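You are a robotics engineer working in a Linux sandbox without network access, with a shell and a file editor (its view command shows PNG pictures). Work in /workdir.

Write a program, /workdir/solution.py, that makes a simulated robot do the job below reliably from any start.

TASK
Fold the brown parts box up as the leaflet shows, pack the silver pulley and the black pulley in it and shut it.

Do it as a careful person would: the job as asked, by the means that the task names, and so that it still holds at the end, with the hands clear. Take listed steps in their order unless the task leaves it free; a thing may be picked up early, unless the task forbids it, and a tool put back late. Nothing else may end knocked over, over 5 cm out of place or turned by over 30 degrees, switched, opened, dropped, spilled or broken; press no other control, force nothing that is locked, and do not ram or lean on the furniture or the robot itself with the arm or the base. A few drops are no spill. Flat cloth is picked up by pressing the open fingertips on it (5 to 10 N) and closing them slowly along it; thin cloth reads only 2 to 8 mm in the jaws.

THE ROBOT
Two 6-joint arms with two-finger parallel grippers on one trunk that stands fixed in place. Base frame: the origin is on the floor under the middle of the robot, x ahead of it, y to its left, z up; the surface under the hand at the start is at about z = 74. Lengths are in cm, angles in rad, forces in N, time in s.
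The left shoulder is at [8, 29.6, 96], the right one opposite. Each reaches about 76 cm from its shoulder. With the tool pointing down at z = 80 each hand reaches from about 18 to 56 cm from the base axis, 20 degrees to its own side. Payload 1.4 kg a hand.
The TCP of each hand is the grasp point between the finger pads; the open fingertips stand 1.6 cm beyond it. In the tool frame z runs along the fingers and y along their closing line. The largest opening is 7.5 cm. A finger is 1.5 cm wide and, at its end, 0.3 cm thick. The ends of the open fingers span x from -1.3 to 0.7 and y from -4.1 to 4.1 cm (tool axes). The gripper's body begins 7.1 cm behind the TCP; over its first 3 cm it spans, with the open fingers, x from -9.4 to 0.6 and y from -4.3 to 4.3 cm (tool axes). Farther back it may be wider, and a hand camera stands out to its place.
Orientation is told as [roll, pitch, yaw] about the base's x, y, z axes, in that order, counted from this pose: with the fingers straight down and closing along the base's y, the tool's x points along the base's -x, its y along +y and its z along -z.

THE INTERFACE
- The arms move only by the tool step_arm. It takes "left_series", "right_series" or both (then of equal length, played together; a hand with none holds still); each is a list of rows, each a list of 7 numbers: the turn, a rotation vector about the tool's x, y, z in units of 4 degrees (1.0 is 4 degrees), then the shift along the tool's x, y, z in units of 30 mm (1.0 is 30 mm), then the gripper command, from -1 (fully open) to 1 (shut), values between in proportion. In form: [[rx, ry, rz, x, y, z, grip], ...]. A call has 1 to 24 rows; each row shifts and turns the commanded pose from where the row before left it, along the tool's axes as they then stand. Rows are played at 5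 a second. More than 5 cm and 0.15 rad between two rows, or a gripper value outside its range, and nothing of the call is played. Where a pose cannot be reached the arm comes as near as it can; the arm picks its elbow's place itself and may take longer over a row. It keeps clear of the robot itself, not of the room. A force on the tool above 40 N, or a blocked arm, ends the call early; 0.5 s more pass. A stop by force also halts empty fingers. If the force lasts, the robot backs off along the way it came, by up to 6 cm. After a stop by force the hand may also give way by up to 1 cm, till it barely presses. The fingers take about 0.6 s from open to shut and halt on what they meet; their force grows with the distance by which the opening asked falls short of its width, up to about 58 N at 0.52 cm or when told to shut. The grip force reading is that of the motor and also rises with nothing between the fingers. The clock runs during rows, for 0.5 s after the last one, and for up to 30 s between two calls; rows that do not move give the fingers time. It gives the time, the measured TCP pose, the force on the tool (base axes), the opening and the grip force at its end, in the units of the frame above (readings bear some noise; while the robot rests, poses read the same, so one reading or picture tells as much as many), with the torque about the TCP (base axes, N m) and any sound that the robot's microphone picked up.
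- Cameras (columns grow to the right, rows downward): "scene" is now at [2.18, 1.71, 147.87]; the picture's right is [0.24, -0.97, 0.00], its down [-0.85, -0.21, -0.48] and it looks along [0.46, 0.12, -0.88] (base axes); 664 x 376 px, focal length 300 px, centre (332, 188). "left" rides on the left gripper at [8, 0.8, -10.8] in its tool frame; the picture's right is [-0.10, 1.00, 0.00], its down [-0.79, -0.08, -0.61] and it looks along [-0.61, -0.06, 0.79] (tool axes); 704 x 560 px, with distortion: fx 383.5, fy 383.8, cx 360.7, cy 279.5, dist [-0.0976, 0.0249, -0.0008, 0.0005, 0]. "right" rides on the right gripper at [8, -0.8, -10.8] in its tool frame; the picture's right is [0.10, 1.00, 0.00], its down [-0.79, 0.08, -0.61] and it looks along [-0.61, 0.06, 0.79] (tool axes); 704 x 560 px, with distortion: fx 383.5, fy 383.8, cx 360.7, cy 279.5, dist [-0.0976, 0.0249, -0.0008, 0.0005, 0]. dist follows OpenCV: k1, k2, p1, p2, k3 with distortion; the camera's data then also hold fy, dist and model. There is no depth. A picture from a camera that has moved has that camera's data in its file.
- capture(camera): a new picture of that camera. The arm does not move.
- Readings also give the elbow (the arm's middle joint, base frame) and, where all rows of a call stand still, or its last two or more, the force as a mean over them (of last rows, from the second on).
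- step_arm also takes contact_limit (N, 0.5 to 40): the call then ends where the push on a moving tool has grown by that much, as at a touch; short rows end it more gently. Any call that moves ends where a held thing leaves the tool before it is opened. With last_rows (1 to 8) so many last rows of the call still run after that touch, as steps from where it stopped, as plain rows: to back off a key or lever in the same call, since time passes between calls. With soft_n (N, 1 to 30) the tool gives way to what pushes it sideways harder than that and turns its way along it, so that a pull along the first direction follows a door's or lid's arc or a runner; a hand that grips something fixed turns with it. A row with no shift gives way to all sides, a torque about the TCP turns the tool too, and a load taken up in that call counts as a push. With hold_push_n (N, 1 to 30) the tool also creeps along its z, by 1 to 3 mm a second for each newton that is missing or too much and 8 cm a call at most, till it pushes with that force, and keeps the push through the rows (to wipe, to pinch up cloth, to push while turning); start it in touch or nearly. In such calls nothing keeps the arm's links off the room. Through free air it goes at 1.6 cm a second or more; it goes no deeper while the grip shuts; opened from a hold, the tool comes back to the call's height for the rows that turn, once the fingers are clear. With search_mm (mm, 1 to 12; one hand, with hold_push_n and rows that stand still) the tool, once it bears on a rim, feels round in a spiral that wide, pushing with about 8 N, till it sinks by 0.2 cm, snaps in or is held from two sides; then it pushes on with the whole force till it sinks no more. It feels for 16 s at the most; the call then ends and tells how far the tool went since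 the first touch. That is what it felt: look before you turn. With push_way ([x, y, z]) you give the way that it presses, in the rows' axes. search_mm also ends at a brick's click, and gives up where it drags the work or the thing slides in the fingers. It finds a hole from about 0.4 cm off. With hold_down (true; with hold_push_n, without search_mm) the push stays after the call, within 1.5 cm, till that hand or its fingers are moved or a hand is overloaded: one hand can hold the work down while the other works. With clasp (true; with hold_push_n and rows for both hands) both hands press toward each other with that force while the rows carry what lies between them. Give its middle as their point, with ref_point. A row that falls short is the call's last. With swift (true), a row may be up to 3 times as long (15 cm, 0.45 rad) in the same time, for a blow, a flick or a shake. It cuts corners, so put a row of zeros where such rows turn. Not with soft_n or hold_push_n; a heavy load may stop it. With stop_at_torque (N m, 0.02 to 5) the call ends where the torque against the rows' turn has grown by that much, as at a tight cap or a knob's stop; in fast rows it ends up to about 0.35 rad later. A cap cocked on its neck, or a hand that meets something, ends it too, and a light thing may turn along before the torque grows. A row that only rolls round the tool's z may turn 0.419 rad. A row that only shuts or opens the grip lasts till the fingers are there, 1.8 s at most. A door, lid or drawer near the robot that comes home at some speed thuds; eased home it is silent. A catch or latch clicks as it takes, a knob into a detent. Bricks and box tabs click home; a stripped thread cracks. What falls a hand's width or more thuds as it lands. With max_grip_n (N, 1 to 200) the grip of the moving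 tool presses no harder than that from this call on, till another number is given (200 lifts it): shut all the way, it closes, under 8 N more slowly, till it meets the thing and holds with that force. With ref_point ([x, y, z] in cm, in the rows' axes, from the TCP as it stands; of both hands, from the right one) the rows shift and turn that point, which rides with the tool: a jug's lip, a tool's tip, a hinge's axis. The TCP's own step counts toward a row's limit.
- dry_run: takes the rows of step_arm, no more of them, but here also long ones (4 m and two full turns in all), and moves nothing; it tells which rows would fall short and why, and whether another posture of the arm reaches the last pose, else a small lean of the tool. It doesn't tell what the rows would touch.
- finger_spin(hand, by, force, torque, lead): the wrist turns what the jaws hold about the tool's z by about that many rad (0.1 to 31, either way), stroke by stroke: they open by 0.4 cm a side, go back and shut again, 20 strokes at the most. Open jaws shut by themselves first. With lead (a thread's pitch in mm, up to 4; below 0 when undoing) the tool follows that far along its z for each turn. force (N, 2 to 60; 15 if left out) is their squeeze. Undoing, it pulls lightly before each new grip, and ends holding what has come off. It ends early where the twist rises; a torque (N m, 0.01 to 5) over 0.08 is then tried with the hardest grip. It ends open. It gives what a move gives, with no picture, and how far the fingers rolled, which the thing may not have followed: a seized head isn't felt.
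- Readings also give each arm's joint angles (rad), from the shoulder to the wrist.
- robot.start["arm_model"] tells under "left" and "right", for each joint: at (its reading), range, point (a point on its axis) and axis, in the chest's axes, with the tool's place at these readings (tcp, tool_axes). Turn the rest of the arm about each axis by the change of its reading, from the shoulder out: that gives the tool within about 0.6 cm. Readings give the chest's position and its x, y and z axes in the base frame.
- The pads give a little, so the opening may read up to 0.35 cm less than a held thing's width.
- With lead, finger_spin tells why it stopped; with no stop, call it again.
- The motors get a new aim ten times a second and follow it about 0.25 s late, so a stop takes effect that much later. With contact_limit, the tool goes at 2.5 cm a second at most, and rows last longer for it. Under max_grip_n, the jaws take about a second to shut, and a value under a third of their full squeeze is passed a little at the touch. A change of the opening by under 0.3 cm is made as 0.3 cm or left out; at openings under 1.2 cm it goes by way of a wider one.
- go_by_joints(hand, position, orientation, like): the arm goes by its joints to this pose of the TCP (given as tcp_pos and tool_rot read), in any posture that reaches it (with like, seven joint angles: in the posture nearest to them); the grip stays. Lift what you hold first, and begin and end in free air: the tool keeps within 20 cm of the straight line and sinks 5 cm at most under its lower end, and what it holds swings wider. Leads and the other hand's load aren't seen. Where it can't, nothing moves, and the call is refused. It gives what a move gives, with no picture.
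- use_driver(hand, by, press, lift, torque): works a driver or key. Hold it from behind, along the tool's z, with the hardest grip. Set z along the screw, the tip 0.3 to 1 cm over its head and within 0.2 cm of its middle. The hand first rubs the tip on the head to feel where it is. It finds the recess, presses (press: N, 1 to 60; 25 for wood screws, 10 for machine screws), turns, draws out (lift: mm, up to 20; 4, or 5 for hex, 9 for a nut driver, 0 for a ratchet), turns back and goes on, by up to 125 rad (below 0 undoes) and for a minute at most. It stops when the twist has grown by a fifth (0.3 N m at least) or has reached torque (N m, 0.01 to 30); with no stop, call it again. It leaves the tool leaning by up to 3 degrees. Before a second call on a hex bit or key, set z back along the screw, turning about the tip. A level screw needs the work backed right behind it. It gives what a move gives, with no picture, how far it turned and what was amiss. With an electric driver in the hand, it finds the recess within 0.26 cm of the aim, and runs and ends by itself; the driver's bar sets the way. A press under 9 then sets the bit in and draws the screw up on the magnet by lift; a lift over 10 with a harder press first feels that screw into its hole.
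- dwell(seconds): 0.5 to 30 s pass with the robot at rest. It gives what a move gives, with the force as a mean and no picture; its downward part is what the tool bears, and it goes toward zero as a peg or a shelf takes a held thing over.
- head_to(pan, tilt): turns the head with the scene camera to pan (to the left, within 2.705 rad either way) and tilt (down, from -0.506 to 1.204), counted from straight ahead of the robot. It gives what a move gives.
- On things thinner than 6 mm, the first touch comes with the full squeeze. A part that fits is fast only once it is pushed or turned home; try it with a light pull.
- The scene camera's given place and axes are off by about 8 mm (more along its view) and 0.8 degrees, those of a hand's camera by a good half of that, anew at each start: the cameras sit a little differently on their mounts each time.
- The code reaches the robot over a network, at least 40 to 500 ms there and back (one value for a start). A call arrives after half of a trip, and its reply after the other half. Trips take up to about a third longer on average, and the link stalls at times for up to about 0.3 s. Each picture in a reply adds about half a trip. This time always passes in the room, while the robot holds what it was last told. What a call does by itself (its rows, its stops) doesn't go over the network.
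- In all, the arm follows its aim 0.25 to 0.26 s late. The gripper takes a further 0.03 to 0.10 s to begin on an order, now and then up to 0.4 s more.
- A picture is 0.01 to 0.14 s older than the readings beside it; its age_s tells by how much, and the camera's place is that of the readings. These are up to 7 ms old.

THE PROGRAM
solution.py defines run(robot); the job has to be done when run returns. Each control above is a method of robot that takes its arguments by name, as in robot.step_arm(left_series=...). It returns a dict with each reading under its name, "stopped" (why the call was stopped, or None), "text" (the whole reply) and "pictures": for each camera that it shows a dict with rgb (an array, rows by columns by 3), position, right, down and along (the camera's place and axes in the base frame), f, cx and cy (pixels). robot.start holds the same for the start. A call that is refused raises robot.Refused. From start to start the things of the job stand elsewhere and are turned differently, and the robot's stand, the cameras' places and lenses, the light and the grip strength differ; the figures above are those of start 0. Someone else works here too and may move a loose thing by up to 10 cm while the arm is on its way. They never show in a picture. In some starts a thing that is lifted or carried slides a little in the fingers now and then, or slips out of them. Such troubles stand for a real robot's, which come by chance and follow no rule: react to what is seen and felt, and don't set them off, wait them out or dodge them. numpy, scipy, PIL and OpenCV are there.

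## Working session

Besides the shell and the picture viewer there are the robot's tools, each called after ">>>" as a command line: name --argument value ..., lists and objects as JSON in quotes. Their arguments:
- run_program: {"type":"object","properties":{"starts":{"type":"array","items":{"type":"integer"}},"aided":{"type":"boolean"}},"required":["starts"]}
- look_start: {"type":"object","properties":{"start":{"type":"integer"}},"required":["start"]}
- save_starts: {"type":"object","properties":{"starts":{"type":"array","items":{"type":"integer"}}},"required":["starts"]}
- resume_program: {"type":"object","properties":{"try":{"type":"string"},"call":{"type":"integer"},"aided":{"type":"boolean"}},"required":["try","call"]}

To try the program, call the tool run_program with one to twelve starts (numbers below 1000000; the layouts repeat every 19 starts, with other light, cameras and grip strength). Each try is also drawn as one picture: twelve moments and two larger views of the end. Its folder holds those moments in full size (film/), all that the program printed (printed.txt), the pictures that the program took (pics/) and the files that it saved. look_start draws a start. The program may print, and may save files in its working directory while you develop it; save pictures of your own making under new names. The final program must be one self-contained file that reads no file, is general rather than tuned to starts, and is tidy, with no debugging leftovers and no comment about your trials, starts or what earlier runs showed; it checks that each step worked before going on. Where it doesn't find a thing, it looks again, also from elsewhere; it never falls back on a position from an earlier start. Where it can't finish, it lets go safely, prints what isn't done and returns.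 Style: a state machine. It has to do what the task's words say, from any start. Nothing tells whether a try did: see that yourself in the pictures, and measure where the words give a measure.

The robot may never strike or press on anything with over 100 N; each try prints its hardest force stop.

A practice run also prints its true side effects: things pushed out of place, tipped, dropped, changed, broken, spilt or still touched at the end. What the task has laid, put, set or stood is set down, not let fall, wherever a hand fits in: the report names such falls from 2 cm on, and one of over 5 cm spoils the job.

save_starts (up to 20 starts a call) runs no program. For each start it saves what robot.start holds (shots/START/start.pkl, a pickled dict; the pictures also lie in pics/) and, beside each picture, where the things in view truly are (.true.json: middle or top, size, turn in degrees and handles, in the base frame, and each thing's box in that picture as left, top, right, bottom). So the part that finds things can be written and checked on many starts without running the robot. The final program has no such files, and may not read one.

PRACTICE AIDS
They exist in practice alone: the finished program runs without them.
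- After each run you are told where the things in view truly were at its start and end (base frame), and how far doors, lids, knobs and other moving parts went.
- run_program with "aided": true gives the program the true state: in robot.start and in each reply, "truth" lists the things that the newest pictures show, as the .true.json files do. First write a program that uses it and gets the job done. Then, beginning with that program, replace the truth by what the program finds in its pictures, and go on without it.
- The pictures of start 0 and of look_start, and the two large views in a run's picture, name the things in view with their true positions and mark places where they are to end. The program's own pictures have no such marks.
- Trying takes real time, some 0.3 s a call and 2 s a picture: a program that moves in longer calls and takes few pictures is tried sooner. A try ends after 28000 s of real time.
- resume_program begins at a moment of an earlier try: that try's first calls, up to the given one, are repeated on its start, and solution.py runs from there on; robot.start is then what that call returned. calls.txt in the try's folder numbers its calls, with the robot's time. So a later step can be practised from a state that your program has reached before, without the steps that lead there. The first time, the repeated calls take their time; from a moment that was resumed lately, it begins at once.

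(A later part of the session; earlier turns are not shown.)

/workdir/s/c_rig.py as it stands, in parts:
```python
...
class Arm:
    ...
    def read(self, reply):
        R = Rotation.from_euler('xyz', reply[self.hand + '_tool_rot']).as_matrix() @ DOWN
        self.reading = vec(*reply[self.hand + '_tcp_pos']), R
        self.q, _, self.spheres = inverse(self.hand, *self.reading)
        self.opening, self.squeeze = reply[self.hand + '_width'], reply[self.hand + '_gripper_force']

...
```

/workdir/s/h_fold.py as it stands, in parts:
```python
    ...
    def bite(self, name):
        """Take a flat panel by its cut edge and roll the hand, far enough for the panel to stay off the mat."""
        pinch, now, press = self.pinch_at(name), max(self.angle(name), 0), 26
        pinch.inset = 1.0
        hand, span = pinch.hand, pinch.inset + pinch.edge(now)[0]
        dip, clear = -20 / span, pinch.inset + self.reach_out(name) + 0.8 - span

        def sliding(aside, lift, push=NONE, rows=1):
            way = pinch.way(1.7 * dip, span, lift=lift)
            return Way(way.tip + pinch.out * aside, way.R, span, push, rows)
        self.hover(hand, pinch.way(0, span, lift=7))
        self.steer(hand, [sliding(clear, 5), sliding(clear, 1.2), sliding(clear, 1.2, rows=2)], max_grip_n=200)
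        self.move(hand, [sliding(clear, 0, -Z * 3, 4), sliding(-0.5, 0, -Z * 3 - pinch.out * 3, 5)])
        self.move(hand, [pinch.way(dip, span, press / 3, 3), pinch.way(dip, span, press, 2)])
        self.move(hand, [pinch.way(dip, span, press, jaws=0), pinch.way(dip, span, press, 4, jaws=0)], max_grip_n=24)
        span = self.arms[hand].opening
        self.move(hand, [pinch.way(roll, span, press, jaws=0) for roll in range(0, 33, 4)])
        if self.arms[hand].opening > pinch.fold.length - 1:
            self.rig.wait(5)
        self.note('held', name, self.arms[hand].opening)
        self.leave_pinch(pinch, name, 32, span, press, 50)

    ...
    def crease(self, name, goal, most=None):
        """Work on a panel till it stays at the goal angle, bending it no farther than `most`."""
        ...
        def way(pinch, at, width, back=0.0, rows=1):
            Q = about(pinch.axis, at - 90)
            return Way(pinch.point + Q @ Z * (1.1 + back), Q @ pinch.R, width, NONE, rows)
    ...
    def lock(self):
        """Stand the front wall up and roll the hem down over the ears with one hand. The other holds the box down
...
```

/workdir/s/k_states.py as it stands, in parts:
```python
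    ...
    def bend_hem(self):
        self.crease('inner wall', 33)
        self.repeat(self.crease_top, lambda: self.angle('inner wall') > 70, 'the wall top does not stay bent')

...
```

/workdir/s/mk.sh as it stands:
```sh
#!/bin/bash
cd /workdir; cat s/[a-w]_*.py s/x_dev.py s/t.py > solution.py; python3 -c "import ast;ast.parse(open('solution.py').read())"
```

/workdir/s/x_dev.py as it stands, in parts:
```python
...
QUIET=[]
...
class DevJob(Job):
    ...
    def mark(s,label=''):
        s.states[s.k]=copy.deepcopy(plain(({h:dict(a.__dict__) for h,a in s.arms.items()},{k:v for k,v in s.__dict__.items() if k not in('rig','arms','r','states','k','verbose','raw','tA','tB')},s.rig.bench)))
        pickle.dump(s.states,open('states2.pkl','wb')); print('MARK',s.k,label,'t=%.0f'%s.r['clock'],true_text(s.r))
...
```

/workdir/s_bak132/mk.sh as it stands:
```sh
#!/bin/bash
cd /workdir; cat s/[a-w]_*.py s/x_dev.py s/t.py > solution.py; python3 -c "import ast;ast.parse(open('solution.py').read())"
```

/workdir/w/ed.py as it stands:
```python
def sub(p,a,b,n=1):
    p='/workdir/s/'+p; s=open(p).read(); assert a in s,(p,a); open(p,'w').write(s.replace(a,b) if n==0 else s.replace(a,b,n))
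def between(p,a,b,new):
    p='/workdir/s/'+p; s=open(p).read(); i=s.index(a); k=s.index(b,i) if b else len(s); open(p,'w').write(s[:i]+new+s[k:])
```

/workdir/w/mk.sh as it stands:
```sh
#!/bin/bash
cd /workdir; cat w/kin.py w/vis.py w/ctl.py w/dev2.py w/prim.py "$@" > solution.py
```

```bash
cd /workdir && w/lg 135
```

```text
== /workdir/runs/135_start7
219 pinch left side left [-9.15 -2.    0.3 ] -12.0 
  see 222 left [-0.29 -1.09 -0.09] 212/0.80 227/0.66
  223 l to [-9.59 -2.    0.58] err [-0.2   0.28 -0.35] [ 1.3 -1.1 -0.5] w7.4/7.5 g0.1 F [-4. -1. 20.] LS=21 RS=79 RFE=-7 B(41.8,9.8,74.1,9.0,0)
  224 l to [-9.19 -2.    0.56] err [-0.36  0.32 -0.32] [ 1.3 -0.7 -0.5] w6.9/0.0 g6.7 F [-3. -1. 21.] LS=23 RS=79 RFE=-7 B(41.8,9.8,74.1,9.0,0)
  225 l to [-9.29 -2.    0.85] err [-0.2   0.34 -0.33] [ 1.6 -0.9 -0.9] w6.4/0.0 g8.9 F [-3. -1. 20.] LS=32 RS=79 RFE=-7 B(41.9,9.8,74.1,9.0,0)
  226 l to [-8.96 -2.    1.02] err [-0.48  0.38 -0.27] [ 1.6 -0.4 -0.8] w6.0/0.0 g10.4 F [-4. -1. 20.] LS=40 RS=79 RFE=-7 B(41.9,9.8,74.1,9.0,0)
  227 l to [-8.75 -2.    1.18] err [-0.65  0.37 -0.27] [ 1.9 -0.2 -1.1] w5.7/0.0 g9.5 F [-4. -0. 20.] LS=47 RS=79 RFE=-7 B(41.9,9.8,74.1,9.0,0)
  228 l to [-8.51 -2.    1.31] err [-0.84  0.38 -0.25] [ 1.5  0.4 -0.8] w5.3/0.0 g8.6 F [-4. -1. 20.] LS=54 RS=79 RFE=-7 B(41.9,9.8,74.1,9.0,0)
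  229 l to [-8.25 -2.    1.41] err [-1.    0.39 -0.26] [ 1.9  0.6 -1.3] w4.8/0.0 g6.7 F [-4. -1. 19.] LS=58 RS=78 RFE=-7 B(42.1,9.9,74.1,10.0,0)
  230 l to [-7.97 -2.    1.46] err [-1.19  0.41 -0.21] [ 1.7  1.3 -1.2] w4.5/0.0 g7.2 F [-4. -1. 20.] LS=63 RS=78 RFE=-7 B(42.2,9.9,74.1,10.0,0)
  231 l to [-7.72 -2.    1.5 ] err [-1.33  0.38 -0.17] [ 1.6  1.8 -1. ] w4.1/0.0 g5.7 F [-3.  0. 16.] LS=64 RS=78 RFE=-7 B(42.6,10.1,74.1,10.0,0)
  232 l to [-7.47 -2.    1.5 ] err [-1.41  0.41 -0.05] [ 1.8  2.3 -0.8] w3.2/0.0 g15.2 F [-2. -1. 14.] LS=60 RS=78 RFE=-7 B(43.4,10.3,74.1,11.0,0)
  233 l to [-7.05 -2.    1.33] err [-1.64  0.44  0.43] [ 2.3  3.2 -0.2] w2.8/0.0 g9.2 F [-5.  1. 14.] LS=67 RS=78 RFE=-7 B(43.4,10.4,74.1,11.0,0)
234 held left side 2.77 9.2 LS=67 RS=78 RFE=-7 B(43.5,10.4,74.1,11.0,0)
  see 237 left [-0.37 -1.1  -0.08] 242/0.51 238/0.61 LS=37
MARK 237 left side t=548 LS=36 RS=78 RFE=-7 B(44.0,10.5,74.2,11.0,0)
237 pinch left side left [-9.15  2.    0.3 ] -12.0 
  see 240 left [-0.44 -1.17 -0.1 ] 338/0.50 385/0.68
  241 l to [-9.45  2.    0.63] err [-0.06  0.25 -0.28] [ 1.  -1.2 -0.7] w7.2/7.2 g0.2 F [-4. -1. 19.] LS=36 RS=78 RFE=-7 B(44.0,10.5,74.1,11.0,0)
  242 l to [-8.94  2.    0.61] err [-0.21  0.29 -0.25] [ 1.2 -0.4 -0.8] w6.4/0.0 g8.3 F [-4. -1. 20.] LS=39 RS=78 RFE=-7 B(44.0,10.5,74.1,11.0,0)
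  243 l to [-9.08  2.    0.81] err [-0.01  0.32 -0.29] [ 1.6 -1.  -0.9] w6.0/0.0 g9.5 F [-2. -1. 20.] LS=47 RS=78 RFE=-7 B(44.0,10.5,74.1,11.0,0)
  244 l to [-8.86  2.    0.99] err [-0.08  0.29 -0.27] [ 1.6 -1.  -1.1] w5.6/0.0 g7.9 F [-3. -0. 21.] LS=56 RS=78 RFE=-7 B(44.0,10.5,74.1,11.0,0)
  245 l to [-8.62  2.    1.13] err [-0.04  0.31 -0.3 ] [ 1.5 -1.1 -1.1] w5.0/0.0 g5.0 F [-1. -2. 20.] LS=70 RS=78 RFE=-7 B(44.0,10.5,74.1,11.0,0)
  246 l to [-8.24  2.    1.19] err [ 0.32  0.32 -0.47] [ 1.5 -1.6 -0.9] w3.4/0.0 g0.6 F [-2. -0. 20.] LS=97 RS=78 RFE=-7 B(44.0,10.5,74.1,11.0,0)
  247 l to [-7.45  2.    1.03] err [ 0.07  0.33 -0.42] [ 1.3 -0.9 -0.9] w2.3/0.0 g7.5 F [-5.  1. 21.] LS=124 RS=78 RFE=-7 B(44.0,10.5,74.1,11.0,0)
  248 l to [-6.91  2.    0.88] err [-0.36  0.31 -0.17] [ 1.6 -0.1 -0.6] w2.2/0.0 g4.0 F [-4. -1. 18.] LS=126 RS=78 RFE=-7 B(44.0,10.5,74.1,11.0,0)
  249 l to [-6.83  2.    0.92] err [-0.34  0.27 -0.15] [ 1.6  0.2 -0.3] w1.8/0.0 g6.3 F [-2. -2. 16.] LS=135 RS=78 RFE=-7 B(44.0,10.5,74.1,11.0,0)
  250 l to [-6.63  2.    0.86] err [-0.73  0.31 -0.11] [ 1.7  1.2 -0.5] w1.6/0.0 g4.2 F [-3.  1. 14.] LS=135 RS=78 RFE=-7 B(44.0,10.5,74.1,11.0,0)
  251 l to [-6.48  2.    0.81] err [-0.97  0.31  0.05] [ 1.8  2.1 -0.2] w1.2/0.0 g3.9 F [-1.  0. 12.] LS=136 RS=78 LFE=-2 RFE=-7 LBE=-2 B(44.0,10.5,74.1,11.0,0)
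252 held left side 1.19 4.8 LS=136 RS=78 LFE=-3 RFE=-7 LBE=-3 B(44.0,10.6,74.1,11.0,0)
  see 255 left [-0.38 -1.1  -0.03] 310/0.22 282/0.76 LS=68 BAD LS 68 true 81
MARK 255 left side t=604 LS=81 RS=78 RFE=-7 B(44.2,10.6,74.2,11.0,0)
MARK 255 sides t=604 LS=81 RS=78 RFE=-7 B(44.2,10.6,74.2,11.0,0)
255 ear right left [-4.  14.   0.3] [ 0.3   0.3  -0.91] [-0.52  0.85  0.11] [0.6, -0.3, -0.5, -0.2] 0 0.11 
  see 263 right [-0.53 -0.93 -0.05] 327/0.67 374/0.72 BAD RBE -0 true -7
271 held left front ear LS=77 LFE=145 RBE=-7 B(44.2,10.6,74.2,11.0,0)
  see 275 right [-0.22 -1.22 -0.3 ] 283/0.70 393/0.74 LFE=97 BAD LFE 97 true 87
MARK 275 left front ear t=650 LS=77 LFE=87 RBE=-7 B(44.2,10.6,74.2,11.0,0)
275 relocate the right front ear -0.3 [41.5  8.   0. ] 0.08 
275 drag 1 True 0.21 {'right': array([-3.  , -2.  ,  0.45]), 'left': array([ 0. , 20. ,  0.3])} 
MARK 290 dragged t=693 LS=77 RBE=-7 B(42.2,9.1,74.2,3.0,0)
290 relocate the right front ear -0.04 [41.5  8.   0. ] 0.09 
290 relocate the right front ear -0.04 [41.5  8.   0. ] 0.09 
290 ear right left [-4.  14.   0.3] [ 0.3   0.3  -0.91] [-0.85  0.52 -0.11] [1.2, 0.6, -0.2, -0.7] 0 0.26 
305 held right front ear LS=77 RS=74 LFE=86 RFE=150 RBE=-7 B(42.2,9.1,74.2,3.0,0)
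  see 309 right [ 0.02 -1.3  -0.39] 178/0.56 400/0.70 RFE=92
MARK 309 right front ear t=737 LS=77 RS=74 LFE=86 RFE=90 RBE=-7 B(42.2,9.1,74.2,3.0,0)
309 relocate the left back ear 0.02 [41.5  8.   0. ] 0.08 
309 relocate the left back ear 0.02 [41.5  8.   0. ] 0.08 
309 relocate the left back ear 0.02 [41.5  8.   0. ] 0.08 
309 ear left right [  4.   -12.     0.47] [-0.   -0.42 -0.91] [-0.   -0.91  0.42] [0.7, 0.1, -0.9, -0.8] 0 0.15 
324 held left back ear LS=78 RS=74 RFE=90 LBE=146 RBE=-7 B(42.2,9.1,74.2,3.0,0)
  see 328 left [-0.29 -0.6  -0.27] 245/0.52 448/0.66 LBE=91 BAD LBE 91 true 87
MARK 328 left back ear t=786 LS=78 RS=74 RFE=90 LBE=87 RBE=-7 B(42.2,9.1,74.2,3.0,0)
328 ear left right [ -4.  -12.    0.3] [-0.   -0.42 -0.91] [-0.87 -0.45  0.21] [0.5, -0.1, -0.6, -0.3] 0 0.11 
343 held right back ear LS=78 RS=74 RFE=90 LBE=87 RBE=158 B(41.7,9.2,74.2,5.0,0)
  see 347 left [-0.02 -0.71 -0.05] 254/0.51 432/0.63 RBE=97 BAD LBE 91 true 87
MARK 347 right back ear t=833 LS=78 RS=70 RFE=90 LBE=87 RBE=94 B(41.7,9.2,74.2,5.0,0)
347 pinch inner wall left [  0.   -12.73   0.3 ] -12.0 
   NOTE 356 stopped in row 9 (left hand): the arm was blocked (hand on something outside); the commanded pose is now the measured one
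    self.play(tracks, **options)
    ~~~~~~~~~^^^^^^^^^^^^^^^^^^^
  File "solution.py", line 384, in play
    raise Setback(f'the move was cut short ({reply["stopped"] or "out of reach"})')
<run_path>.Setback: the move was cut short (stopped in row 9 (left hand): the arm was blocked (hand on something outside); the commanded pose is now the measured one)
```

```bash
cd /workdir && tail -12 runs/135_start7/calls.txt | cut -c1-220; ls runs/135_start7/film | tail -4
```

```text
345 832.9 s step_arm
346 833.0 s capture
347 833.1 s capture
348 840.1 s step_arm
349 843.3 s step_arm
350 843.4 s capture
351 843.6 s capture
352 846.4 s step_arm
353 848.8 s step_arm
354 851.2 s step_arm
355 857.6 s step_arm
356 860.7 s step_arm
08_757s.png
09_786s.png
10_833s.png
11_861s.png
```

View /workdir/runs/135_start7/film.png

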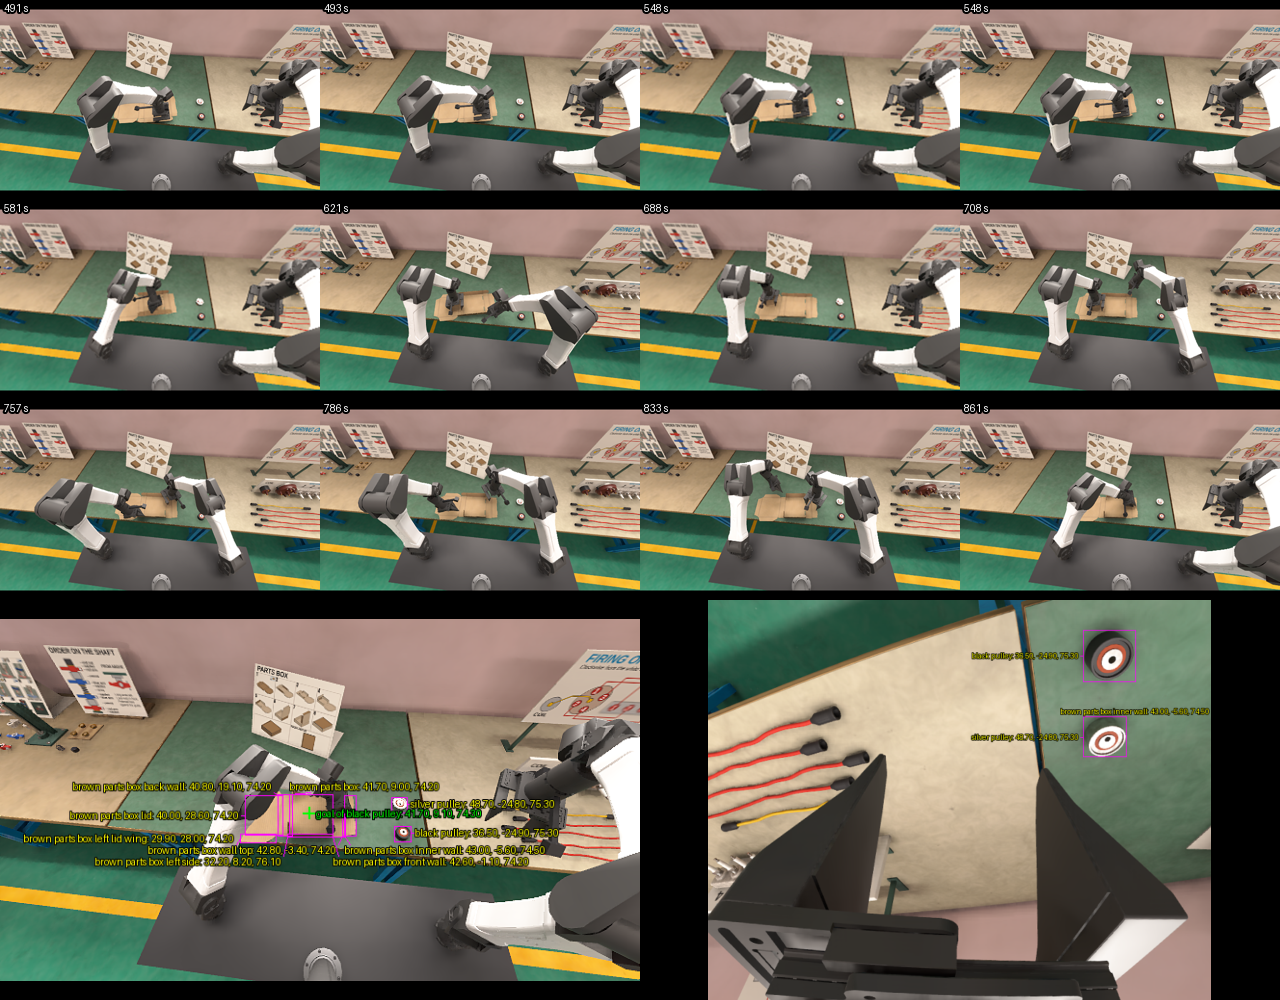

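```bash
cd /workdir && cat > /tmp/e.py <<'E'
exec(open('/workdir/w/ed.py').read())
sub('h_fold.py',"[pinch.way(roll, span, press, jaws=0) for roll in range(0, 33, 4)]","[pinch.way(roll, span, press, 2, jaws=0) for roll in range(0, 33, 4)]")
E
python3 /tmp/e.py && cat > s/t.py <<'E'
def run(robot):
    j=DevJob(robot,'135_start7',347); j.verbose=True; QUIET.extend(['LBE','RBE'])
    j.bend_hem(); j.mark('hem'); j.crease('front wall',15); j.mark('fw')
    j.lock(); j.mark('locked')
E
sh s/mk.sh && echo ok
```

```text
ok
```

>>> resume_program --try "135_start7" --call 347 --aided true

```text
start 7: the program ran to its end; ended at 1119 s after 109 calls; force stops 0; side effects: pk box roll is still touched; pk box inner is still touched; picture: runs/136_start7/film.png
truly, at the start (base frame, cm): brown parts box middle [42.1, 16.7, 74.1], turned 5.0 degrees; silver pulley middle [63.1, -7.9, 75.3], turned -171.0 degrees; brown parts box inside top [42.1, 16.8, 74.3], turned 5.0 degrees; black pulley middle [42.4, -9.2, 75.3], turned -85.0 degrees; brown parts box left back ear middle [30.3, 25.7, 74.1], turned to 0.0 degrees (shut 90.0, open 0.0); brown parts box left side middle [31.1, 15.7, 74.1], turned to 0.0 degrees (shut 90.0, open 0.0); brown parts box back wall middle [41.3, 26.8, 74.1], turned to -0.0 degrees (shut 90.0, open 0.0); brown parts box left lid wing middle [30.3, 35.7, 74.1], turned to 0.0 degrees (shut 90.0, open 0.0); brown parts box lid middle [40.5, 36.3, 74.1], turned to 0.0 degrees (shut 90.0, open 0.0); brown parts box left front ear middle [32.0, 5.5, 74.1], turned to 0.0 degrees (shut 90.0, open 0.0); brown parts box front wall middle [43.0, 6.6, 74.1], turned to -0.0 degrees (shut 90.0, open 0.0); brown parts box right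 back ear middle [52.3, 27.6, 74.1], turned to 0.0 degrees (shut 90.0, open 0.0); brown parts box wall top middle [43.2, 4.3, 74.1], turned to 0.0 degrees (shut 90.0, open 0.0); brown parts box right side middle [53.2, 17.6, 74.1], turned to 0.0 degrees (shut 90.0, open 0.0); brown parts box inner wall middle [43.4, 2.1, 74.1], turned to 0.0 degrees (shut 90.0, open 0.0); brown parts box right lid wing middle [50.6, 37.4, 74.1], turned to 0.0 degrees (shut 90.0, open 0.0)
truly, at the end (base frame, cm): brown parts box middle [44.2, 9.0, 79.3], turned 3.0 degrees; silver pulley middle [48.7, -24.8, 75.3], turned 176.0 degrees; brown parts box inside top [44.2, 9.2, 79.4], turned 3.0 degrees; black pulley middle [36.5, -24.9, 75.3], turned -84.0 degrees; brown parts box left front ear middle [37.5, 1.6, 83.0], turned to 91.1 degrees (shut 90.0, open 0.0); brown parts box inner wall middle [44.3, 1.6, 85.3], turned to 109.8 degrees (shut 90.0, open 0.0); brown parts box front wall middle [44.5, 0.5, 83.2], turned to 57.4 degrees (shut 90.0, open 0.0); brown parts box wall top middle [44.4, -0.2, 85.4], turned to 10.0 degrees (shut 90.0, open 0.0); brown parts box left side middle [34.8, 9.0, 80.8], turned to 86.1 degrees (shut 90.0, open 0.0); brown parts box right front ear middle [51.5, 3.3, 83.4], turned to 114.6 degrees (shut 90.0, open 0.0); brown parts box left back ear middle [36.7, 16.8, 79.0], turned to 86.6 degrees (shut 90.0, open 0.0); brown parts box right side middle [53.4, 9.9, 81.6], turned to 83.9 degrees (shut 90.0, open 0.0); brown parts box back wall middle [43.8, 18.8, 76.9], turned to 4.1 degrees (shut 90.0, open 0.0); brown parts box right back ear middle [50.9, 17.3, 79.8], turned to 94.0 degrees (shut 90.0, open 0.0); brown parts box left lid wing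 middle [33.2, 28.1, 75.2], turned to 0.5 degrees (shut 90.0, open 0.0); brown parts box lid middle [43.4, 28.3, 75.7], turned to 3.7 degrees (shut 90.0, open 0.0)
truly, parts that move: brown parts box left back ear turns from 90 (shut) to 0 (open) degrees: 0 at the start, -3 to 146.2 on the way, 86.6 at the end; brown parts box left side turns from 90 (shut) to 0 (open) degrees: 0 at the start, 0 to 136.5 on the way, 86.1 at the end; brown parts box back wall turns from 90 (shut) to 0 (open) degrees: -0 at the start, -1 to 4.1 on the way, 4.1 at the end; brown parts box left lid wing turns from 90 (shut) to 0 (open) degrees: 0 at the start, 0 to 0.5 on the way, 0.5 at the end; brown parts box lid turns from 90 (shut) to 0 (open) degrees: 0 at the start, -0.4 to 3.7 on the way, 3.7 at the end; brown parts box left front ear turns from 90 (shut) to 0 (open) degrees: 0 at the start, -2.9 to 145.5 on the way, 91.1 at the end; brown parts box front wall turns from 90 (shut) to 0 (open) degrees: -0 at the start, -0.1 to 75.7 on the way, 57.4 at the end; brown parts box right back ear turns from 90 (shut) to 0 (open) degrees: 0 at the start, 0 to 94.5 on the way, 94 at the end
```

```bash
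cd /workdir && W=190 w/lg 136
```

```text
== /workdir/runs/136_start7
347 pinch inner wall left [  0.   -12.73   0.3 ] -12.0 
  see 351 left [ 0.03 -1.18 -0.08] 231/0.43 294/0.61 BAD LBE 91 true 87
  352 l to [ -0.   -14.9    1.35] err [-0.14  0.06 -0.08] [ 0.2  0.7 -0.2] w4.7/4.7 g0.1 F [0. 1. 1.] LS=78 RS=70 LFE=86 RFE=90 B(41.7,9.2,74.2,5.0,0)
  353 l to [ -0.   -13.6    0.15] err [ 0.02 -0.75  0.18] [-1.4 -0.1 -0.2] w4.7/4.7 g1.5 F [ 2. -7.  4.] LS=78 RS=70 LFE=86 RFE=90 B(41.7,9.2,74.2,5.0,0)
  354 l to [ -0.   -14.1    0.27] err [-0.28 -0.38 -0.53] [-0.8  1.   0. ] w4.7/4.7 g0.0 F [-0.  0. 23.] LS=78 RS=70 LFE=86 RFE=90 B(41.7,9.2,74.2,5.0,0)
  355 l to [ -0.   -14.1    0.27] err [-0.25 -0.24 -0.55] [-0.4  1.  -0.1] w3.5/0.0 g22.3 F [-0. -0. 23.] LS=78 RS=70 LFE=86 RFE=89 B(41.7,9.0,74.2,5.0,0)
  356 l to [ -0.   -13.15   1.36] err [-0.43 -0.56 -0.41] [ 0.5  0.5 -0.5] w3.2/0.0 g20.8 F [ 0. -5. 15.] LS=78 RS=70 LFE=86 RFE=89 WT=5 IW=32 B(41.7,9.0,74.2,5.0,0)
357 held inner wall 3.17 LS=78 RS=70 LFE=86 RFE=89 WT=5 IW=32 B(41.7,9.0,74.2,5.0,0)
  see 360 left [-0.   -1.13 -0.02] 201/0.51 274/0.67 IW=17 WT=-3
MARK 360 inner wall t=869 LS=78 RS=70 LFE=86 RFE=89 IW=14 B(41.7,9.3,74.2,5.0,0)
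360 pinch inner wall left [  0.   -12.73   0.3 ] -12.0 
  see 363 left [ 0.11 -0.9  -0.03] 221/0.44 254/0.68
  364 l to [ -0.   -13.18   0.47] err [-0.28  0.11 -0.56] [ 1.3 -0.1 -0.6] w7.4/7.5 g0.0 F [ 1. -4. 21.] LS=78 RS=70 LFE=86 RFE=89 IW=14 B(41.7,9.3,74.2,5.0,0)
  365 l to [ -0.   -12.76   0.47] err [-0.31 -0.07 -0.52] [ 0.8 -0.  -0.8] w6.3/0.0 g9.6 F [ 1. -4. 20.] LS=78 RS=70 LFE=86 RFE=89 IW=15 B(41.7,9.4,74.2,5.0,0)
  366 l to [  0.   -13.15   0.81] err [-0.46  0.56 -0.68] [ 2.4 -0.1 -0.8] w6.2/0.0 g4.4 F [ 2. -4. 21.] LS=78 RS=70 LFE=86 RFE=89 WT=4 IW=20 B(41.7,9.4,74.2,5.0,0)
  367 l to [ -0.   -13.08   1.01] err [-0.55  0.52 -0.73] [ 2.4  0.2 -0.8] w5.7/0.0 g8.9 F [-0. -4. 20.] LS=78 RS=70 LFE=86 RFE=89 WT=6 IW=25 B(41.7,9.4,74.2,5.0,0)
  368 l to [  0.   -12.78   1.14] err [-0.55  0.36 -0.68] [ 2.4 -0.  -0.7] w5.7/0.0 g4.1 F [ 2. -4. 21.] LS=78 RS=70 LFE=86 RFE=89 WT=9 IW=28 B(41.7,9.4,74.2,5.0,0)
  369 l to [  0.   -12.69   1.31] err [-0.56  0.29 -0.68] [ 2.3 -0.  -0.6] w5.4/0.0 g8.8 F [ 0. -4. 22.] LS=78 RS=70 LFE=86 RFE=89 WT=10 IW=33 B(41.7,9.4,74.2,5.0,0)
  370 l to [ -0.   -12.48   1.43] err [-0.59  0.07 -0.68] [ 1.9  0.4 -0.6] w5.0/0.0 g8.9 F [ 0. -4. 20.] LS=78 RS=70 LFE=86 RFE=89 WT=11 IW=38 B(41.7,9.4,74.2,5.0,0)
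  371 l to [  0.   -12.24   1.51] err [-0.59 -0.11 -0.6 ] [ 1.2  0.3 -0.7] w4.7/0.0 g7.6 F [ 1. -4. 16.] LS=78 RS=70 LFE=86 RFE=89 WT=11 IW=43 B(41.7,9.6,74.2,5.0,0)
  372 l to [  0.   -11.98   1.54] err [-0.54 -0.31 -0.51] [ 0.8  0.4 -0.8] w4.3/0.0 g4.5 F [ 0. -4. 16.] LS=78 RS=70 LFE=86 RFE=89 WT=10 IW=46 B(41.6,9.9,74.2,5.0,0)
  373 l to [  0.   -11.73   1.55] err [-0.42 -0.52 -0.38] [ 0.3  0.2 -0.9] w3.9/0.0 g5.8 F [ 0. -6. 15.] LS=78 RS=70 LFE=86 RFE=89 WT=9 IW=48 B(41.6,10.2,74.2,5.0,0)
  374 l to [ -0.   -11.51   1.56] err [-0.39 -0.66 -0.21] [-0.1  0.1 -0.9] w3.9/0.0 g5.7 F [-0. -4. 15.] LS=78 RS=70 LFE=86 RFE=89 WT=10 IW=53 B(41.6,10.2,74.2,5.0,0)
375 held inner wall 3.86 4.3 LS=78 RS=70 LFE=86 RFE=89 WT=9 IW=53 B(41.6,10.2,74.2,5.0,0)
  see 378 left [ 0.05 -1.13 -0.03] 208/0.53 295/0.60 IW=19 WT=9
MARK 378 inner wall t=926 LS=78 RS=70 LFE=86 RFE=89 IW=29 B(41.6,10.4,74.2,5.0,0)
378 pinch inner wall left [ -3.   -12.73   0.3 ] 0.0 
  see 381 left [-0.05 -0.88 -0.24] 368/0.28 316/0.50 BAD RFE 93 true 89
  382 l to [ -3.   -13.11   0.49] err [ 0.11  0.2  -0.34] [ 2.  -1.7 -0.1] w7.4/7.4 g0.0 F [ 2. -4. 21.] LS=78 RS=70 LFE=86 RFE=89 IW=29 B(41.6,10.4,74.2,5.0,0)
  383 l to [ -3.   -12.6    0.47] err [ 0.04  1.58 -0.44] [ 4.1 -0.9 -0.2] w3.4/0.0 g9.2 F [ 2. -2. 22.] LS=78 RS=70 LFE=86 RFE=89 WT=13 IW=76 B(41.6,10.4,74.2,5.0,0)
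  384 l to [ -3.   -14.33   0.49] err [-0.17  3.1  -0.48] [ 7.8 -0.7 -0.5] w3.4/0.0 g9.2 F [-0.  1. 23.] LS=78 RS=70 LFE=86 RFE=89 WT=13 IW=76 B(41.6,10.4,74.2,5.0,0)
  385 l to [ -3.   -14.31   0.59] err [-0.16  3.18 -0.45] [ 8.3 -0.7 -0.5] w3.4/0.0 g9.2 F [ 2. -2. 24.] LS=78 RS=70 LFE=86 RFE=89 FW=3 WT=14 IW=76 B(41.6,10.4,74.2,5.0,0)
  386 l to [ -3.   -14.29   0.7 ] err [-0.24  3.28 -0.42] [ 8.6 -0.5 -0.4] w3.4/0.0 g8.8 F [ 2. -1. 26.] LS=78 RS=70 LFE=86 RFE=89 FW=7 WT=15 IW=76 B(41.6,10.4,74.2,5.0,0)
  387 l to [ -3.   -14.26   0.8 ] err [-0.27  3.35 -0.46] [ 9.2 -0.2 -0.1] w3.4/0.0 g8.5 F [ 3. -0. 26.] LS=78 RS=70 LFE=86 RFE=89 FW=7 WT=18 IW=76 B(41.6,10.4,74.2,5.0,0)
  388 l to [ -3.   -14.22   0.9 ] err [-0.34  3.28 -0.58] [7.8 0.3 0.2] w2.9/0.0 g12.0 F [ 3.  1. 27.] LS=78 RS=70 LFE=86 RFE=89 WT=21 IW=95 B(41.6,10.4,74.2,5.0,0)
  389 l to [ -3.   -13.95   0.88] err [-0.31  2.92 -0.44] [7.2 1.1 0.5] w2.6/0.0 g8.4 F [ 2.  3. 24.] LS=78 RS=70 LFE=86 RFE=89 WT=22 IW=98 B(41.6,10.4,74.2,5.0,0)
  390 l to [ -3.   -13.79   0.89] err [-0.18  2.7  -0.23] [6.5 1.  1. ] w2.6/0.0 g5.6 F [ 1.  5. 25.] LS=78 RS=70 LFE=86 RFE=89 WT=22 IW=99 B(41.6,10.4,74.2,5.0,0)
  391 l to [ -3.   -13.73   0.95] err [-0.16  2.69 -0.22] [5.8 2.  1.2] w2.2/0.0 g4.0 F [-0.  5. 24.] LS=78 RS=70 LFE=86 RFE=89 WT=18 IW=112 B(41.6,10.4,74.2,5.0,0)
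  392 l to [ -3.   -13.55   0.9 ] err [-0.14  2.33 -0.32] [4.3 2.1 1.3] w1.2/0.0 g7.6 F [-3.  9. 24.] LS=78 RS=70 LFE=86 RFE=89 WT=6 IW=141 B(41.6,10.3,74.2,5.0,0)
393 held inner wall 1.12 6.6 LS=78 RS=70 LFE=86 RFE=89 WT=6 IW=142 B(41.6,10.3,74.2,5.0,0)
  see 396 left [-0.07 -1.03 -0.07] 368/0.18 368/0.55 IW=41 WT=38 BAD WT 38 true 9 BAD IW 41 true 85
MARK 396 inner wall t=979 LS=78 RS=70 LFE=86 WT=9 IW=85 B(41.6,9.9,74.2,5.0,0)
MARK 396 hem t=979 LS=78 RS=70 LFE=86 WT=9 IW=85 B(41.6,9.9,74.2,5.0,0)
396 pinch front wall left [ 0.   -8.16  0.3 ] 0.0 
  see 399 left [-0.07 -0.92  0.05] 290/0.35 340/0.58 BAD RFE 93 true 89 BAD LBE 92 true 87
  400 l to [ -0.   -10.66   1.2 ] err [0.21 0.03 0.51] [-0.6  0.   0.1] w5.7/5.7 g0.0 F [-0. -0.  1.] LS=78 RS=70 LFE=86 RFE=89 WT=9 IW=85 B(41.6,9.9,74.2,5.0,0)
  401 l to [-0.   -9.49  0.  ] err [ 0.03 -0.61  0.01] [-0.8 -0.5  0.1] w5.8/5.7 g1.0 F [ 5. -8.  4.] LS=78 RS=70 LFE=86 RFE=89 WT=9 IW=85 B(41.6,9.9,74.2,5.0,0)
  402 l to [ -0.   -10.     0.13] err [-0.04 -0.26 -0.68] [-0.2 -0.3  0.5] w5.7/5.7 g0.1 F [-2.  0. 24.] LS=78 RS=70 LFE=86 RFE=89 WT=9 IW=85 B(41.6,9.9,74.1,5.0,0)
  403 l to [ -0.   -10.     0.13] err [-0.07 -0.33 -0.72] [-0.  -0.7  0.2] w4.6/0.0 g22.0 F [ 0. -3. 25.] LS=78 RS=70 LFE=86 RFE=89 WT=12 IW=96 B(41.6,9.7,74.2,5.0,0)
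  404 l to [-0.   -9.11  1.52] err [-0.1  -0.76 -0.52] [ 0.2 -0.5  0.3] w4.3/0.0 g23.0 F [ 0. -4. 18.] LS=78 RS=70 LFE=86 RFE=89 FW=34 WT=17 IW=98 B(41.6,9.8,74.2,5.0,0)
405 held front wall 4.26 LS=78 RS=70 LFE=86 RFE=89 FW=35 WT=17 IW=98 B(41.6,9.8,74.2,5.0,0)
  see 408 left [-0.19 -0.93  0.12] 267/0.30 326/0.58 FW=5 BAD FW 5 true 15 BAD RFE 93 true 89 BAD LBE 92 true 87
MARK 408 front wall t=1013 LS=78 RS=70 LFE=86 RFE=89 FW=15 IW=85 B(41.6,10.1,74.2,5.0,0)
MARK 408 fw t=1013 LS=78 RS=70 LFE=86 RFE=89 FW=15 IW=85 B(41.6,10.1,74.2,5.0,0)
408 relocate the front wall 0.07 [43.5  8.   8. ] 0.16 
408 drag 1 True 0.22 {'right': array([-3. , -2. ,  0.3]), 'left': array([ 4. , 17. ,  0.3])} 
  412 r to [-3.  -2.   5.3] err [ 0.12 -0.12  0.38] [ 0.2 -0.2  0.2] w7.5/7.5 g0.0 F [-4. -5.  0.] LS=78 RS=70 LFE=86 RFE=89 FW=15 IW=85 B(41.6,10.1,74.2,5.0,0)
  413 r to [-3.  -2.   0.3] err [-0.19 -0.28 -0.54] [-0.7  0.3  0. ] w7.4/7.5 g0.0 F [ 4.  5. 10.] LS=78 RS=70 LFE=86 RFE=89 FW=15 IW=85 B(41.6,10.1,74.1,5.0,0)
  415 l to [ 4.  17.   5.3] err [0.35 0.05 0.21] [-0.3 -0.2  0.3] w7.5/7.5 g0.0 F [1. 0. 1.] LS=78 RS=70 LFE=86 RFE=89 FW=15 IW=85 B(41.6,10.1,74.1,5.0,0)
  416 l to [ 4.  17.   0.3] err [-0.14 -0.03 -0.34] [-0.1 -0.2  0.2] w7.5/7.5 g0.1 F [ 3.  1. 10.] LS=78 RS=70 LFE=86 RFE=89 FW=15 IW=85 B(41.6,10.1,74.1,5.0,0)
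  417 l to [ 4.95 15.84  0.3 ] err [-0.1  -0.06 -0.35] [-0.2 -0.1 -0.3] w7.5/7.5 g0.3 F [-0.  2. 10.] LS=78 RS=70 LFE=86 RFE=89 FW=15 IW=85 B(43.0,9.2,74.1,7.0,0)
  417 r to [-0.98 -3.52  0.3 ] err [-0.05 -0.71 -0.69] [-1.4 -0.2 -0.5] w7.5/7.5 g0.1 F [-8. -0. 10.] LS=78 RS=70 LFE=86 RFE=89 FW=15 IW=85 B(43.0,9.2,74.1,7.0,0)
  418 l to [ 4.95 15.84  0.3 ] err [-0.11  0.26 -0.28] [ 0.2  0.2 -0.1] w7.5/7.5 g0.5 F [ 2. -1.  4.] LS=78 RS=70 LFE=86 RFE=89 FW=15 IW=85 B(43.0,9.2,74.1,7.0,0)
  418 r to [-0.98 -3.52  0.3 ] err [-0.23 -0.49 -0.47] [-0.8  0.2 -0.2] w7.5/7.5 g0.1 F [-1. -0.  2.] LS=78 RS=70 LFE=86 RFE=89 FW=15 IW=85 B(43.0,9.2,74.1,7.0,0)
  see 424 None [-0.17 -0.96  0.  ] 497/0.67
MARK 424 dragged t=1057 LS=78 B(43.0,9.2,74.2,7.0,0)
424 clamp right -6 [-0.87  0.   -0.5 ] [4.2  1.   0.62] [-0.5   0.76 -0.41] [-0.   -0.47 -0.88] 
  426 l to [4.2  3.35 5.03] err [0.24 0.07 0.43] [-0.2 -0.3 -0.1] w0.0/0.0 g41.8 F [-0.  1.  1.] LS=78 RS=70 LFE=86 RFE=89 FW=15 IW=85 B(43.0,9.2,74.2,7.0,0)
  427 l to [4.2  1.   0.62] err [-0.31  0.32 -0.44] [ 0.9  0.2 -0. ] w0.0/0.0 g41.3 F [ 2. -1. 19.] LS=78 RS=70 LFE=86 RFE=89 FW=15 IW=85 B(43.0,9.2,74.1,7.0,0)
  see 430 right [-0.07 -0.87 -0.11] 312/0.63 379/0.52 BAD LBE 92 true 87
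  431 r to [-6.   -8.38  2.99] err [ 0.18 -0.75  0.34] [-0.2 -0.1 -0.8] w7.5/7.5 g0.0 F [-4. -6. 10.] LS=78 RS=70 LFE=86 RFE=89 FW=16 WT=8 IW=85 B(43.0,9.2,74.1,6.0,0)
  432 r to [-6.   -8.14  4.22] err [ 0.15 -0.06 -0.65] [-0.8 -0.1 -0.9] w7.5/7.5 g0.9 F [-1. -4. -3.] LS=78 RS=70 LFE=86 RFE=89 FW=24 WT=8 IW=85 B(43.0,9.2,74.1,6.0,0)
  433 r to [-6.   -7.6   4.96] err [ 0.08  0.1  -0.24] [-1.  -0.3 -0.8] w7.5/7.5 g1.8 F [ 1. -2. -6.] LS=78 RS=70 LFE=86 RFE=89 FW=40 WT=8 IW=85 B(42.9,9.3,74.1,6.0,0)
  434 r to [-6.   -6.84  5.45] err [-0.65  0.01 -0.59] [-1.4  0.8 -0.4] w7.5/7.5 g1.8 F [-1. -4. -4.] LS=78 RS=70 LFE=86 RFE=89 FW=42 WT=8 IW=85 B(42.5,9.6,74.1,4.0,0)
  435 r to [-6.   -5.95  5.64] err [-0.76 -0.44 -0.8 ] [-2.5  2.3 -0.2] w7.5/7.5 g2.4 F [ 2. -5. -5.] LS=78 RS=70 LFE=86 RFE=89 FW=43 WT=8 IW=85 B(42.4,9.7,74.1,3.0,0)
  436 r to [-6.   -7.3   4.34] err [-1.66  0.4  -0.98] [-2.9  4.8  1.5] w4.1/3.9 g15.7 F [-3. -4. -1.] LS=78 RS=70 LFE=86 RFE=89 FW=39 WT=4 IW=96 B(42.0,10.2,74.1,0.0,0)
MARK 436 upright t=1081 LS=78 RS=70 LFE=86 RFE=89 FW=39 WT=4 IW=96 B(42.0,10.2,74.1,0.0,0)
  437 r to [-6.   -7.    3.56] err [-1.51  0.51 -0.68] [ 1.   6.2 -0. ] w4.1/3.2 g13.4 F [-1. -1. -1.] LS=78 RS=70 LFE=86 RFE=94 FW=49 WT=9 IW=103 B(42.0,10.2,74.1,0.0,0)
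  438 r to [-6.   -7.05  3.21] err [-1.42  0.86 -0.47] [2.6 6.2 0.1] w4.1/2.7 g15.7 F [-1. -2. -0.] LS=78 RS=72 LFE=92 RFE=109 FW=59 WT=9 IW=102 B(42.1,10.2,74.1,0.0,0)
  439 r to [-6.   -7.2   2.91] err [-1.23  1.42 -0.32] [ 4.7  5.7 -0.8] w4.1/2.3 g16.8 F [-6. -4.  1.] LS=80 RS=78 LFE=108 RFE=128 FW=70 WT=9 IW=101 B(42.1,10.2,74.1,0.0,0)
  440 r to [-6.   -7.45  2.52] err [-1.02  1.7   0.02] [ 5.2  5.4 -0.7] w4.1/1.7 g17.0 F [-4. -3.  2.] LS=82 RS=82 LFE=114 RFE=135 FW=75 WT=9 IW=101 B(42.2,10.2,74.1,1.0,0)
  441 r to [-6.   -7.77  2.23] err [-0.82  1.89  0.31] [ 5.3  4.8 -0.5] w4.1/1.1 g17.2 F [-4. -0.  5.] LS=82 RS=82 LFE=114 RFE=135 FW=75 WT=9 IW=101 B(42.2,10.2,74.1,1.0,0)
  442 r to [-6.   -7.84  2.2 ] err [-0.91  1.8   0.13] [ 5.2  4.6 -0.2] w4.1/0.0 g17.6 F [-6.  0.  9.] LS=82 RS=82 LFE=114 RFE=135 FW=75 WT=9 IW=102 B(42.2,10.2,74.1,1.0,0)
MARK 442 clamped t=1090 LS=82 RS=82 LFE=114 RFE=135 FW=75 WT=9 IW=102 B(42.2,10.2,74.1,1.0,0)
  444 l to [ 7.   -7.5   5.52] err [ 0.02 -0.17  0.13] [-0.5 -0.3 -0.2] w0.0/0.0 g40.7 F [-1.  1.  1.] LS=83 RS=84 LFE=116 RFE=138 FW=76 WT=9 IW=102 B(42.7,10.0,74.1,4.0,0)
  445 l to [ 7.   -7.5   5.52] err [-0.01 -0.07 -0.07] [-0.4 -0.3 -0.1] w0.0/0.0 g41.4 F [ 1. -0.  1.] LS=83 RS=84 LFE=116 RFE=137 FW=76 WT=9 IW=102 B(42.7,10.0,74.1,4.0,0)
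  446 l to [ 7.   -7.5   4.32] err [-0.39  0.07  0.32] [ 0.   0.3 -0.2] w0.0/0.0 g41.2 F [-6.  4.  9.] LS=84 RS=84 LFE=116 RFE=137 FW=75 WT=9 IW=102 B(42.7,10.0,74.1,4.0,0)
  447 l to [ 7.   -7.5   4.32] err [-0.45  0.11  0.1 ] [ 0.1  0.3 -0.2] w0.0/0.0 g40.8 F [-3.  4. 19.] LS=84 RS=85 LFE=115 RFE=137 FW=75 WT=9 IW=103 B(42.7,10.0,74.1,4.0,0)
  448 l to [ 7.   -7.5   4.32] err [-0.54  0.07 -0.09] [ 0.2  0.6 -0.3] w0.0/0.0 g41.3 F [-1.  4. 25.] LS=84 RS=86 LFE=114 RFE=138 FW=74 WT=9 IW=104 B(42.7,10.0,74.1,4.0,0)
  449 l to [ 7.   -7.5   4.32] err [-0.84  0.17 -0.67] [ 0.6  1.3 -0.3] w0.0/0.0 g41.6 F [-2.  5. 28.] LS=85 RS=87 LFE=114 RFE=138 FW=74 WT=9 IW=104 B(42.7,10.0,74.1,4.0,0)
MARK 450 pressed t=1108 LS=88 RS=91 LFE=110 RFE=136 FW=70 WT=11 IW=107 B(42.8,10.0,74.1,4.0,0)
  452 r to [-6.   -7.84  2.2 ] err [ 0.99 -0.03  0.29] [2.4 0.6 0.6] w4.0/3.0 g58.2 F [2. 2. 1.] LS=89 RS=92 LFE=109 RFE=138 FW=70 WT=10 IW=109 B(44.1,9.1,74.5,3.0,2)
  see 456 right [ 3.43 -1.3   0.54] 363/-0.13 332/0.58 FW=99 IW=128 WT=20 BAD FW 99 true 57 BAD LS 77 true 86 BAD RFE 90 true 115 BAD LBE 92 true 87 BAD RS 69 true 84 BAD BW 0 true 4 BAD LID
MARK 456 locked t=1119 LS=86 RS=84 LFE=91 RFE=115 FW=57 WT=10 IW=110 BW=4 LID=4 B(44.2,9.0,79.3,3.0,15)
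```

```bash
cd /workdir && grep -n "def lock(" -A36 s_bak108/e_job.py | cut -c1-220; ls runs/101*; grep -v "sighting\|true box\|ring \|worth" runs/101*/printed.txt runs/101*/log.txt 2>/dev/null | cut -d: -f2- | cut -c1-190 | tail -42
```

```text
501:    def lock(self):
502-        """Stand the front wall up and roll the hem down over the ears with one hand. The other holds the box down
503-        meanwhile, and then presses on the wall top till the tabs click into their slots."""
504-        wall, hem = self.angles['front wall'], self.angle('inner wall')
505-        clamps = [Clamp(hand, yaw, pitch, x) for hand in SIGN for yaw in (0, 180) for pitch in (-30, -20, -10, 12, 24) for x in (-6, -4, 4, 6)]
506-        options = [(c.hand, [c.way(wall - 15, 50, OPEN, back=6), c.way(90, 50, 5), c.way(90, 0, 1), c.way(90, 0, 1, back=-3)], 0.0) for c in clamps]
507-        presses = [(hand, [Way(vec(x * share, y, z + tip_drop(R, 0)), R, 0.0) for share, y, z in ((0.6, 1, 7.3), (0.6, 1, CARD), (1, -7.5, 6.5), (1, -7.5, 2.5))], 0.001 * lean)
508-                   for hand in SIGN for R, lean in upright_tools((0, 14, 28)) for x in (-7, -5, 5, 7)]
509-        i, j = self.choose(lambda: self.best_pair(options, presses), 'the front wall', 0.1)
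510-        clamp, hand, (presser, (_, hold, over, _), _) = clamps[i], clamps[i].hand, presses[j]
511-        self.note('clamp', hand, clamp.x, clamp.R[:, 0], hold.tip, hold.R[:, 0], hold.R[:, 2])
512-        self.rig.park(hand)
513-        self.hold_down(presser, hold, 20)
514-        self.hover(hand, clamp.way(wall - 15, 50, OPEN, back=6))
515-        self.steer(hand, [clamp.way(wall - 15, 50, OPEN, rows=6)], max_grip_n=200)
516-        for stage in np.array_split(np.linspace(wall, 92, 12), 4):
517-            self.steer(hand, [clamp.way(a, 50, OPEN, heading(a + 90) * 6 * (a - wall) / (92 - wall)) for a in stage])
518-        self.steer(hand, [clamp.on_hem(hem - 30, Y * 6, 8)])
519-        self.mark('upright')
520-        for stage in np.array_split(np.linspace(hem, 176, 15), 5):
521-            self.steer(hand, [clamp.on_hem(a, Y * 5 - Z * np.interp(a, (hem, hem + 30, 180), (0, 4, 2))) for a in stage], axes=(1, 0.3, 0.6), max_grip_n=15)
522-        shut = clamp.on_hem(180, Y * 2 - Z * 5, 6)._replace(width=0)
523-        self.steer(hand, [shut], axes=(1, 1, 0))
524-        self.mark('clamped')
525-        self.let_go(presser)
526-        self.steer(presser, [over, over._replace(tip=over.tip - Z * 1.3, rows=3)], tries=2, max_grip_n=200)
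527-        top = over._replace(tip=over.tip - Z * 2.5)
528-        for force in (8, 18, 25, 29):
529-            self.move(presser, [top._replace(push=-unit(Z - top.R[:, 2] * [0.4, 0.4, 0]) * force, rows=5)])
530-        self.rig.wait(4)
531-        self.mark('pressed')
532-        self.move(presser, [top._replace(rows=5), over, over._replace(tip=hold.tip + Z * 7)])
533-        self.move(hand, [shut._replace(push=NONE, width=3)], max_grip_n=200)
534-        self.move(hand, [clamp.way(90, 0, 4, back=7)])
calls.txt
film
film.png
pics
printed.txt
solution.py
states2.pkl
  478 r to [-4.   -7.    3.24] err [0.07 0.11 0.  ] [ 0.8 -0.4  0.2] w2.7 g2.0 FW=91 WT=50 IW=70 B(41.2,9.5,74.1,-3.0,0)
  479 r to [-4.   -7.11  3.  ] err [ 0.07  0.12 -0.02] [ 1.1 -0.1  0.2] w2.4 g2.4 FW=91 WT=56 IW=79 B(41.2,9.5,74.1,-3.0,0)
  480 r to [-4.   -7.27  2.78] err [ 0.07  0.17 -0.01] [ 1.4 -0.1  0. ] w2.1 g3.2 FW=91 WT=62 IW=85 B(41.2,9.5,74.1,-3.0,0)
  481 r to [-4.   -7.5   2.45] err [0.09 0.2  0.33] [ 0.7  0.1 -0.1] w1.7 g4.2 FW=91 WT=64 IW=94 B(41.2,9.5,74.1,-3.0,0)
   NOTE 482 stopped in row 3 (right hand): the held thing left the tool; the commanded pose is now the measured one
  482 r to [-4.   -7.77  2.23] err [ 0.18 -0.26  0.56] [-0.5 -0.6 -0.5] w1.1 g3.8 FW=90 WT=68 IW=108 B(41.2,9.4,74.2,-3.0,0)
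  485 r to [-4.   -7.84  2.2 ] err [ 0.06 -0.06  0.38] [ 0.4 -0.8 -0.3] w0.9 g12.5 FW=90 WT=69 IW=111 B(41.2,9.5,74.1,-3.0,0)
  486 r to [-4.   -7.84  2.2 ] err [ 0.04 -0.06  0.37] [ 0.4 -0.8 -0.2] w0.9 g11.5 FW=90 WT=69 IW=111 B(41.2,9.5,74.2,-3.0,0)
MARK 486 clamped FW=90 WT=69 IW=111 B(41.2,9.5,74.2,-3.0,0)
[-0.5   0.76 -0.41] [ 0.   -0.47 -0.88]
11.06689760670926
7.4214342297088605
7.102049623624901
  488 l to [ 7.  -7.3  5.5] err [-0.09  0.11  0.23] [-0.3 -0.3 -0.2] w0.0 g44.3 FW=90 WT=69 IW=111 B(41.2,9.5,74.1,-3.0,0)
  489 l to [ 7.  -7.3  5.5] err [-0.08  0.06 -0.01] [-0.2 -0.1 -0.3] w0.0 g44.4 FW=90 WT=69 IW=111 B(41.2,9.5,74.1,-3.0,0)
MARK 489 over FW=90 WT=69 IW=111 B(41.2,9.5,74.1,-3.0,0)
  490 l to [ 7.  -7.3  4.4] err [-0.22  0.07 -0.41] [ 0.5  0.6 -0.3] w0.0 g45.0 FW=90 WT=69 IW=111 B(41.2,9.5,74.1,-3.0,0)
  491 l to [ 7.  -7.3  4.4] err [-0.26  0.11 -0.54] [ 0.7  0.7 -0.2] w0.0 g44.1 FW=90 WT=69 IW=111 B(41.2,9.5,74.2,-3.0,0)
  492 l to [ 7.  -7.3  4.4] err [-0.3   0.16 -0.68] [ 1.   0.6 -0.2] w0.0 g44.4 FW=90 WT=72 IW=108 B(41.2,9.5,74.2,-3.0,0)
  493 l to [ 7.  -7.3  4.4] err [-0.32  0.16 -0.9 ] [ 1.2  0.7 -0.2] w0.0 g44.6 FW=90 WT=80 IW=100 B(41.2,9.5,74.2,-3.0,0)
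   NOTE 494 heard: click, click
  494 l to [ 7.  -7.3  4.4] err [-0.41  0.15 -1.02] [ 1.4  0.9 -0.5] w0.0 g44.2 FW=90 WT=80 IW=100 B(41.2,9.5,74.2,-3.0,0)
  495 l to [ 7.  -7.3  4.4] err [-0.57  0.22 -1.27] [ 1.5  1.1 -0.4] w0.0 g44.6 FW=90 WT=81 IW=99 B(41.2,9.5,74.2,-3.0,0)
MARK 495 pressed FW=90 WT=81 IW=99 B(41.2,9.5,74.2,-3.0,0)
  496 l to [ 7.  -7.3  4.4] err [-0.58  0.21 -1.31] [ 1.6  1.1 -0.4] w0.0 g43.7 FW=90 WT=84 IW=97 B(41.2,9.5,74.2,-4.0,0)
  498 r to [-4.   -7.84  2.2 ] err [-0.46 -0.09 -0.15] [0.2 0.1 0. ] w2.9 g0.0 FW=89 WT=82 IW=96 B(41.2,9.5,74.2,-4.0,0)
MARK 500 end FW=89 WT=82 IW=96 B(41.2,9.5,74.2,-4.0,0)
```

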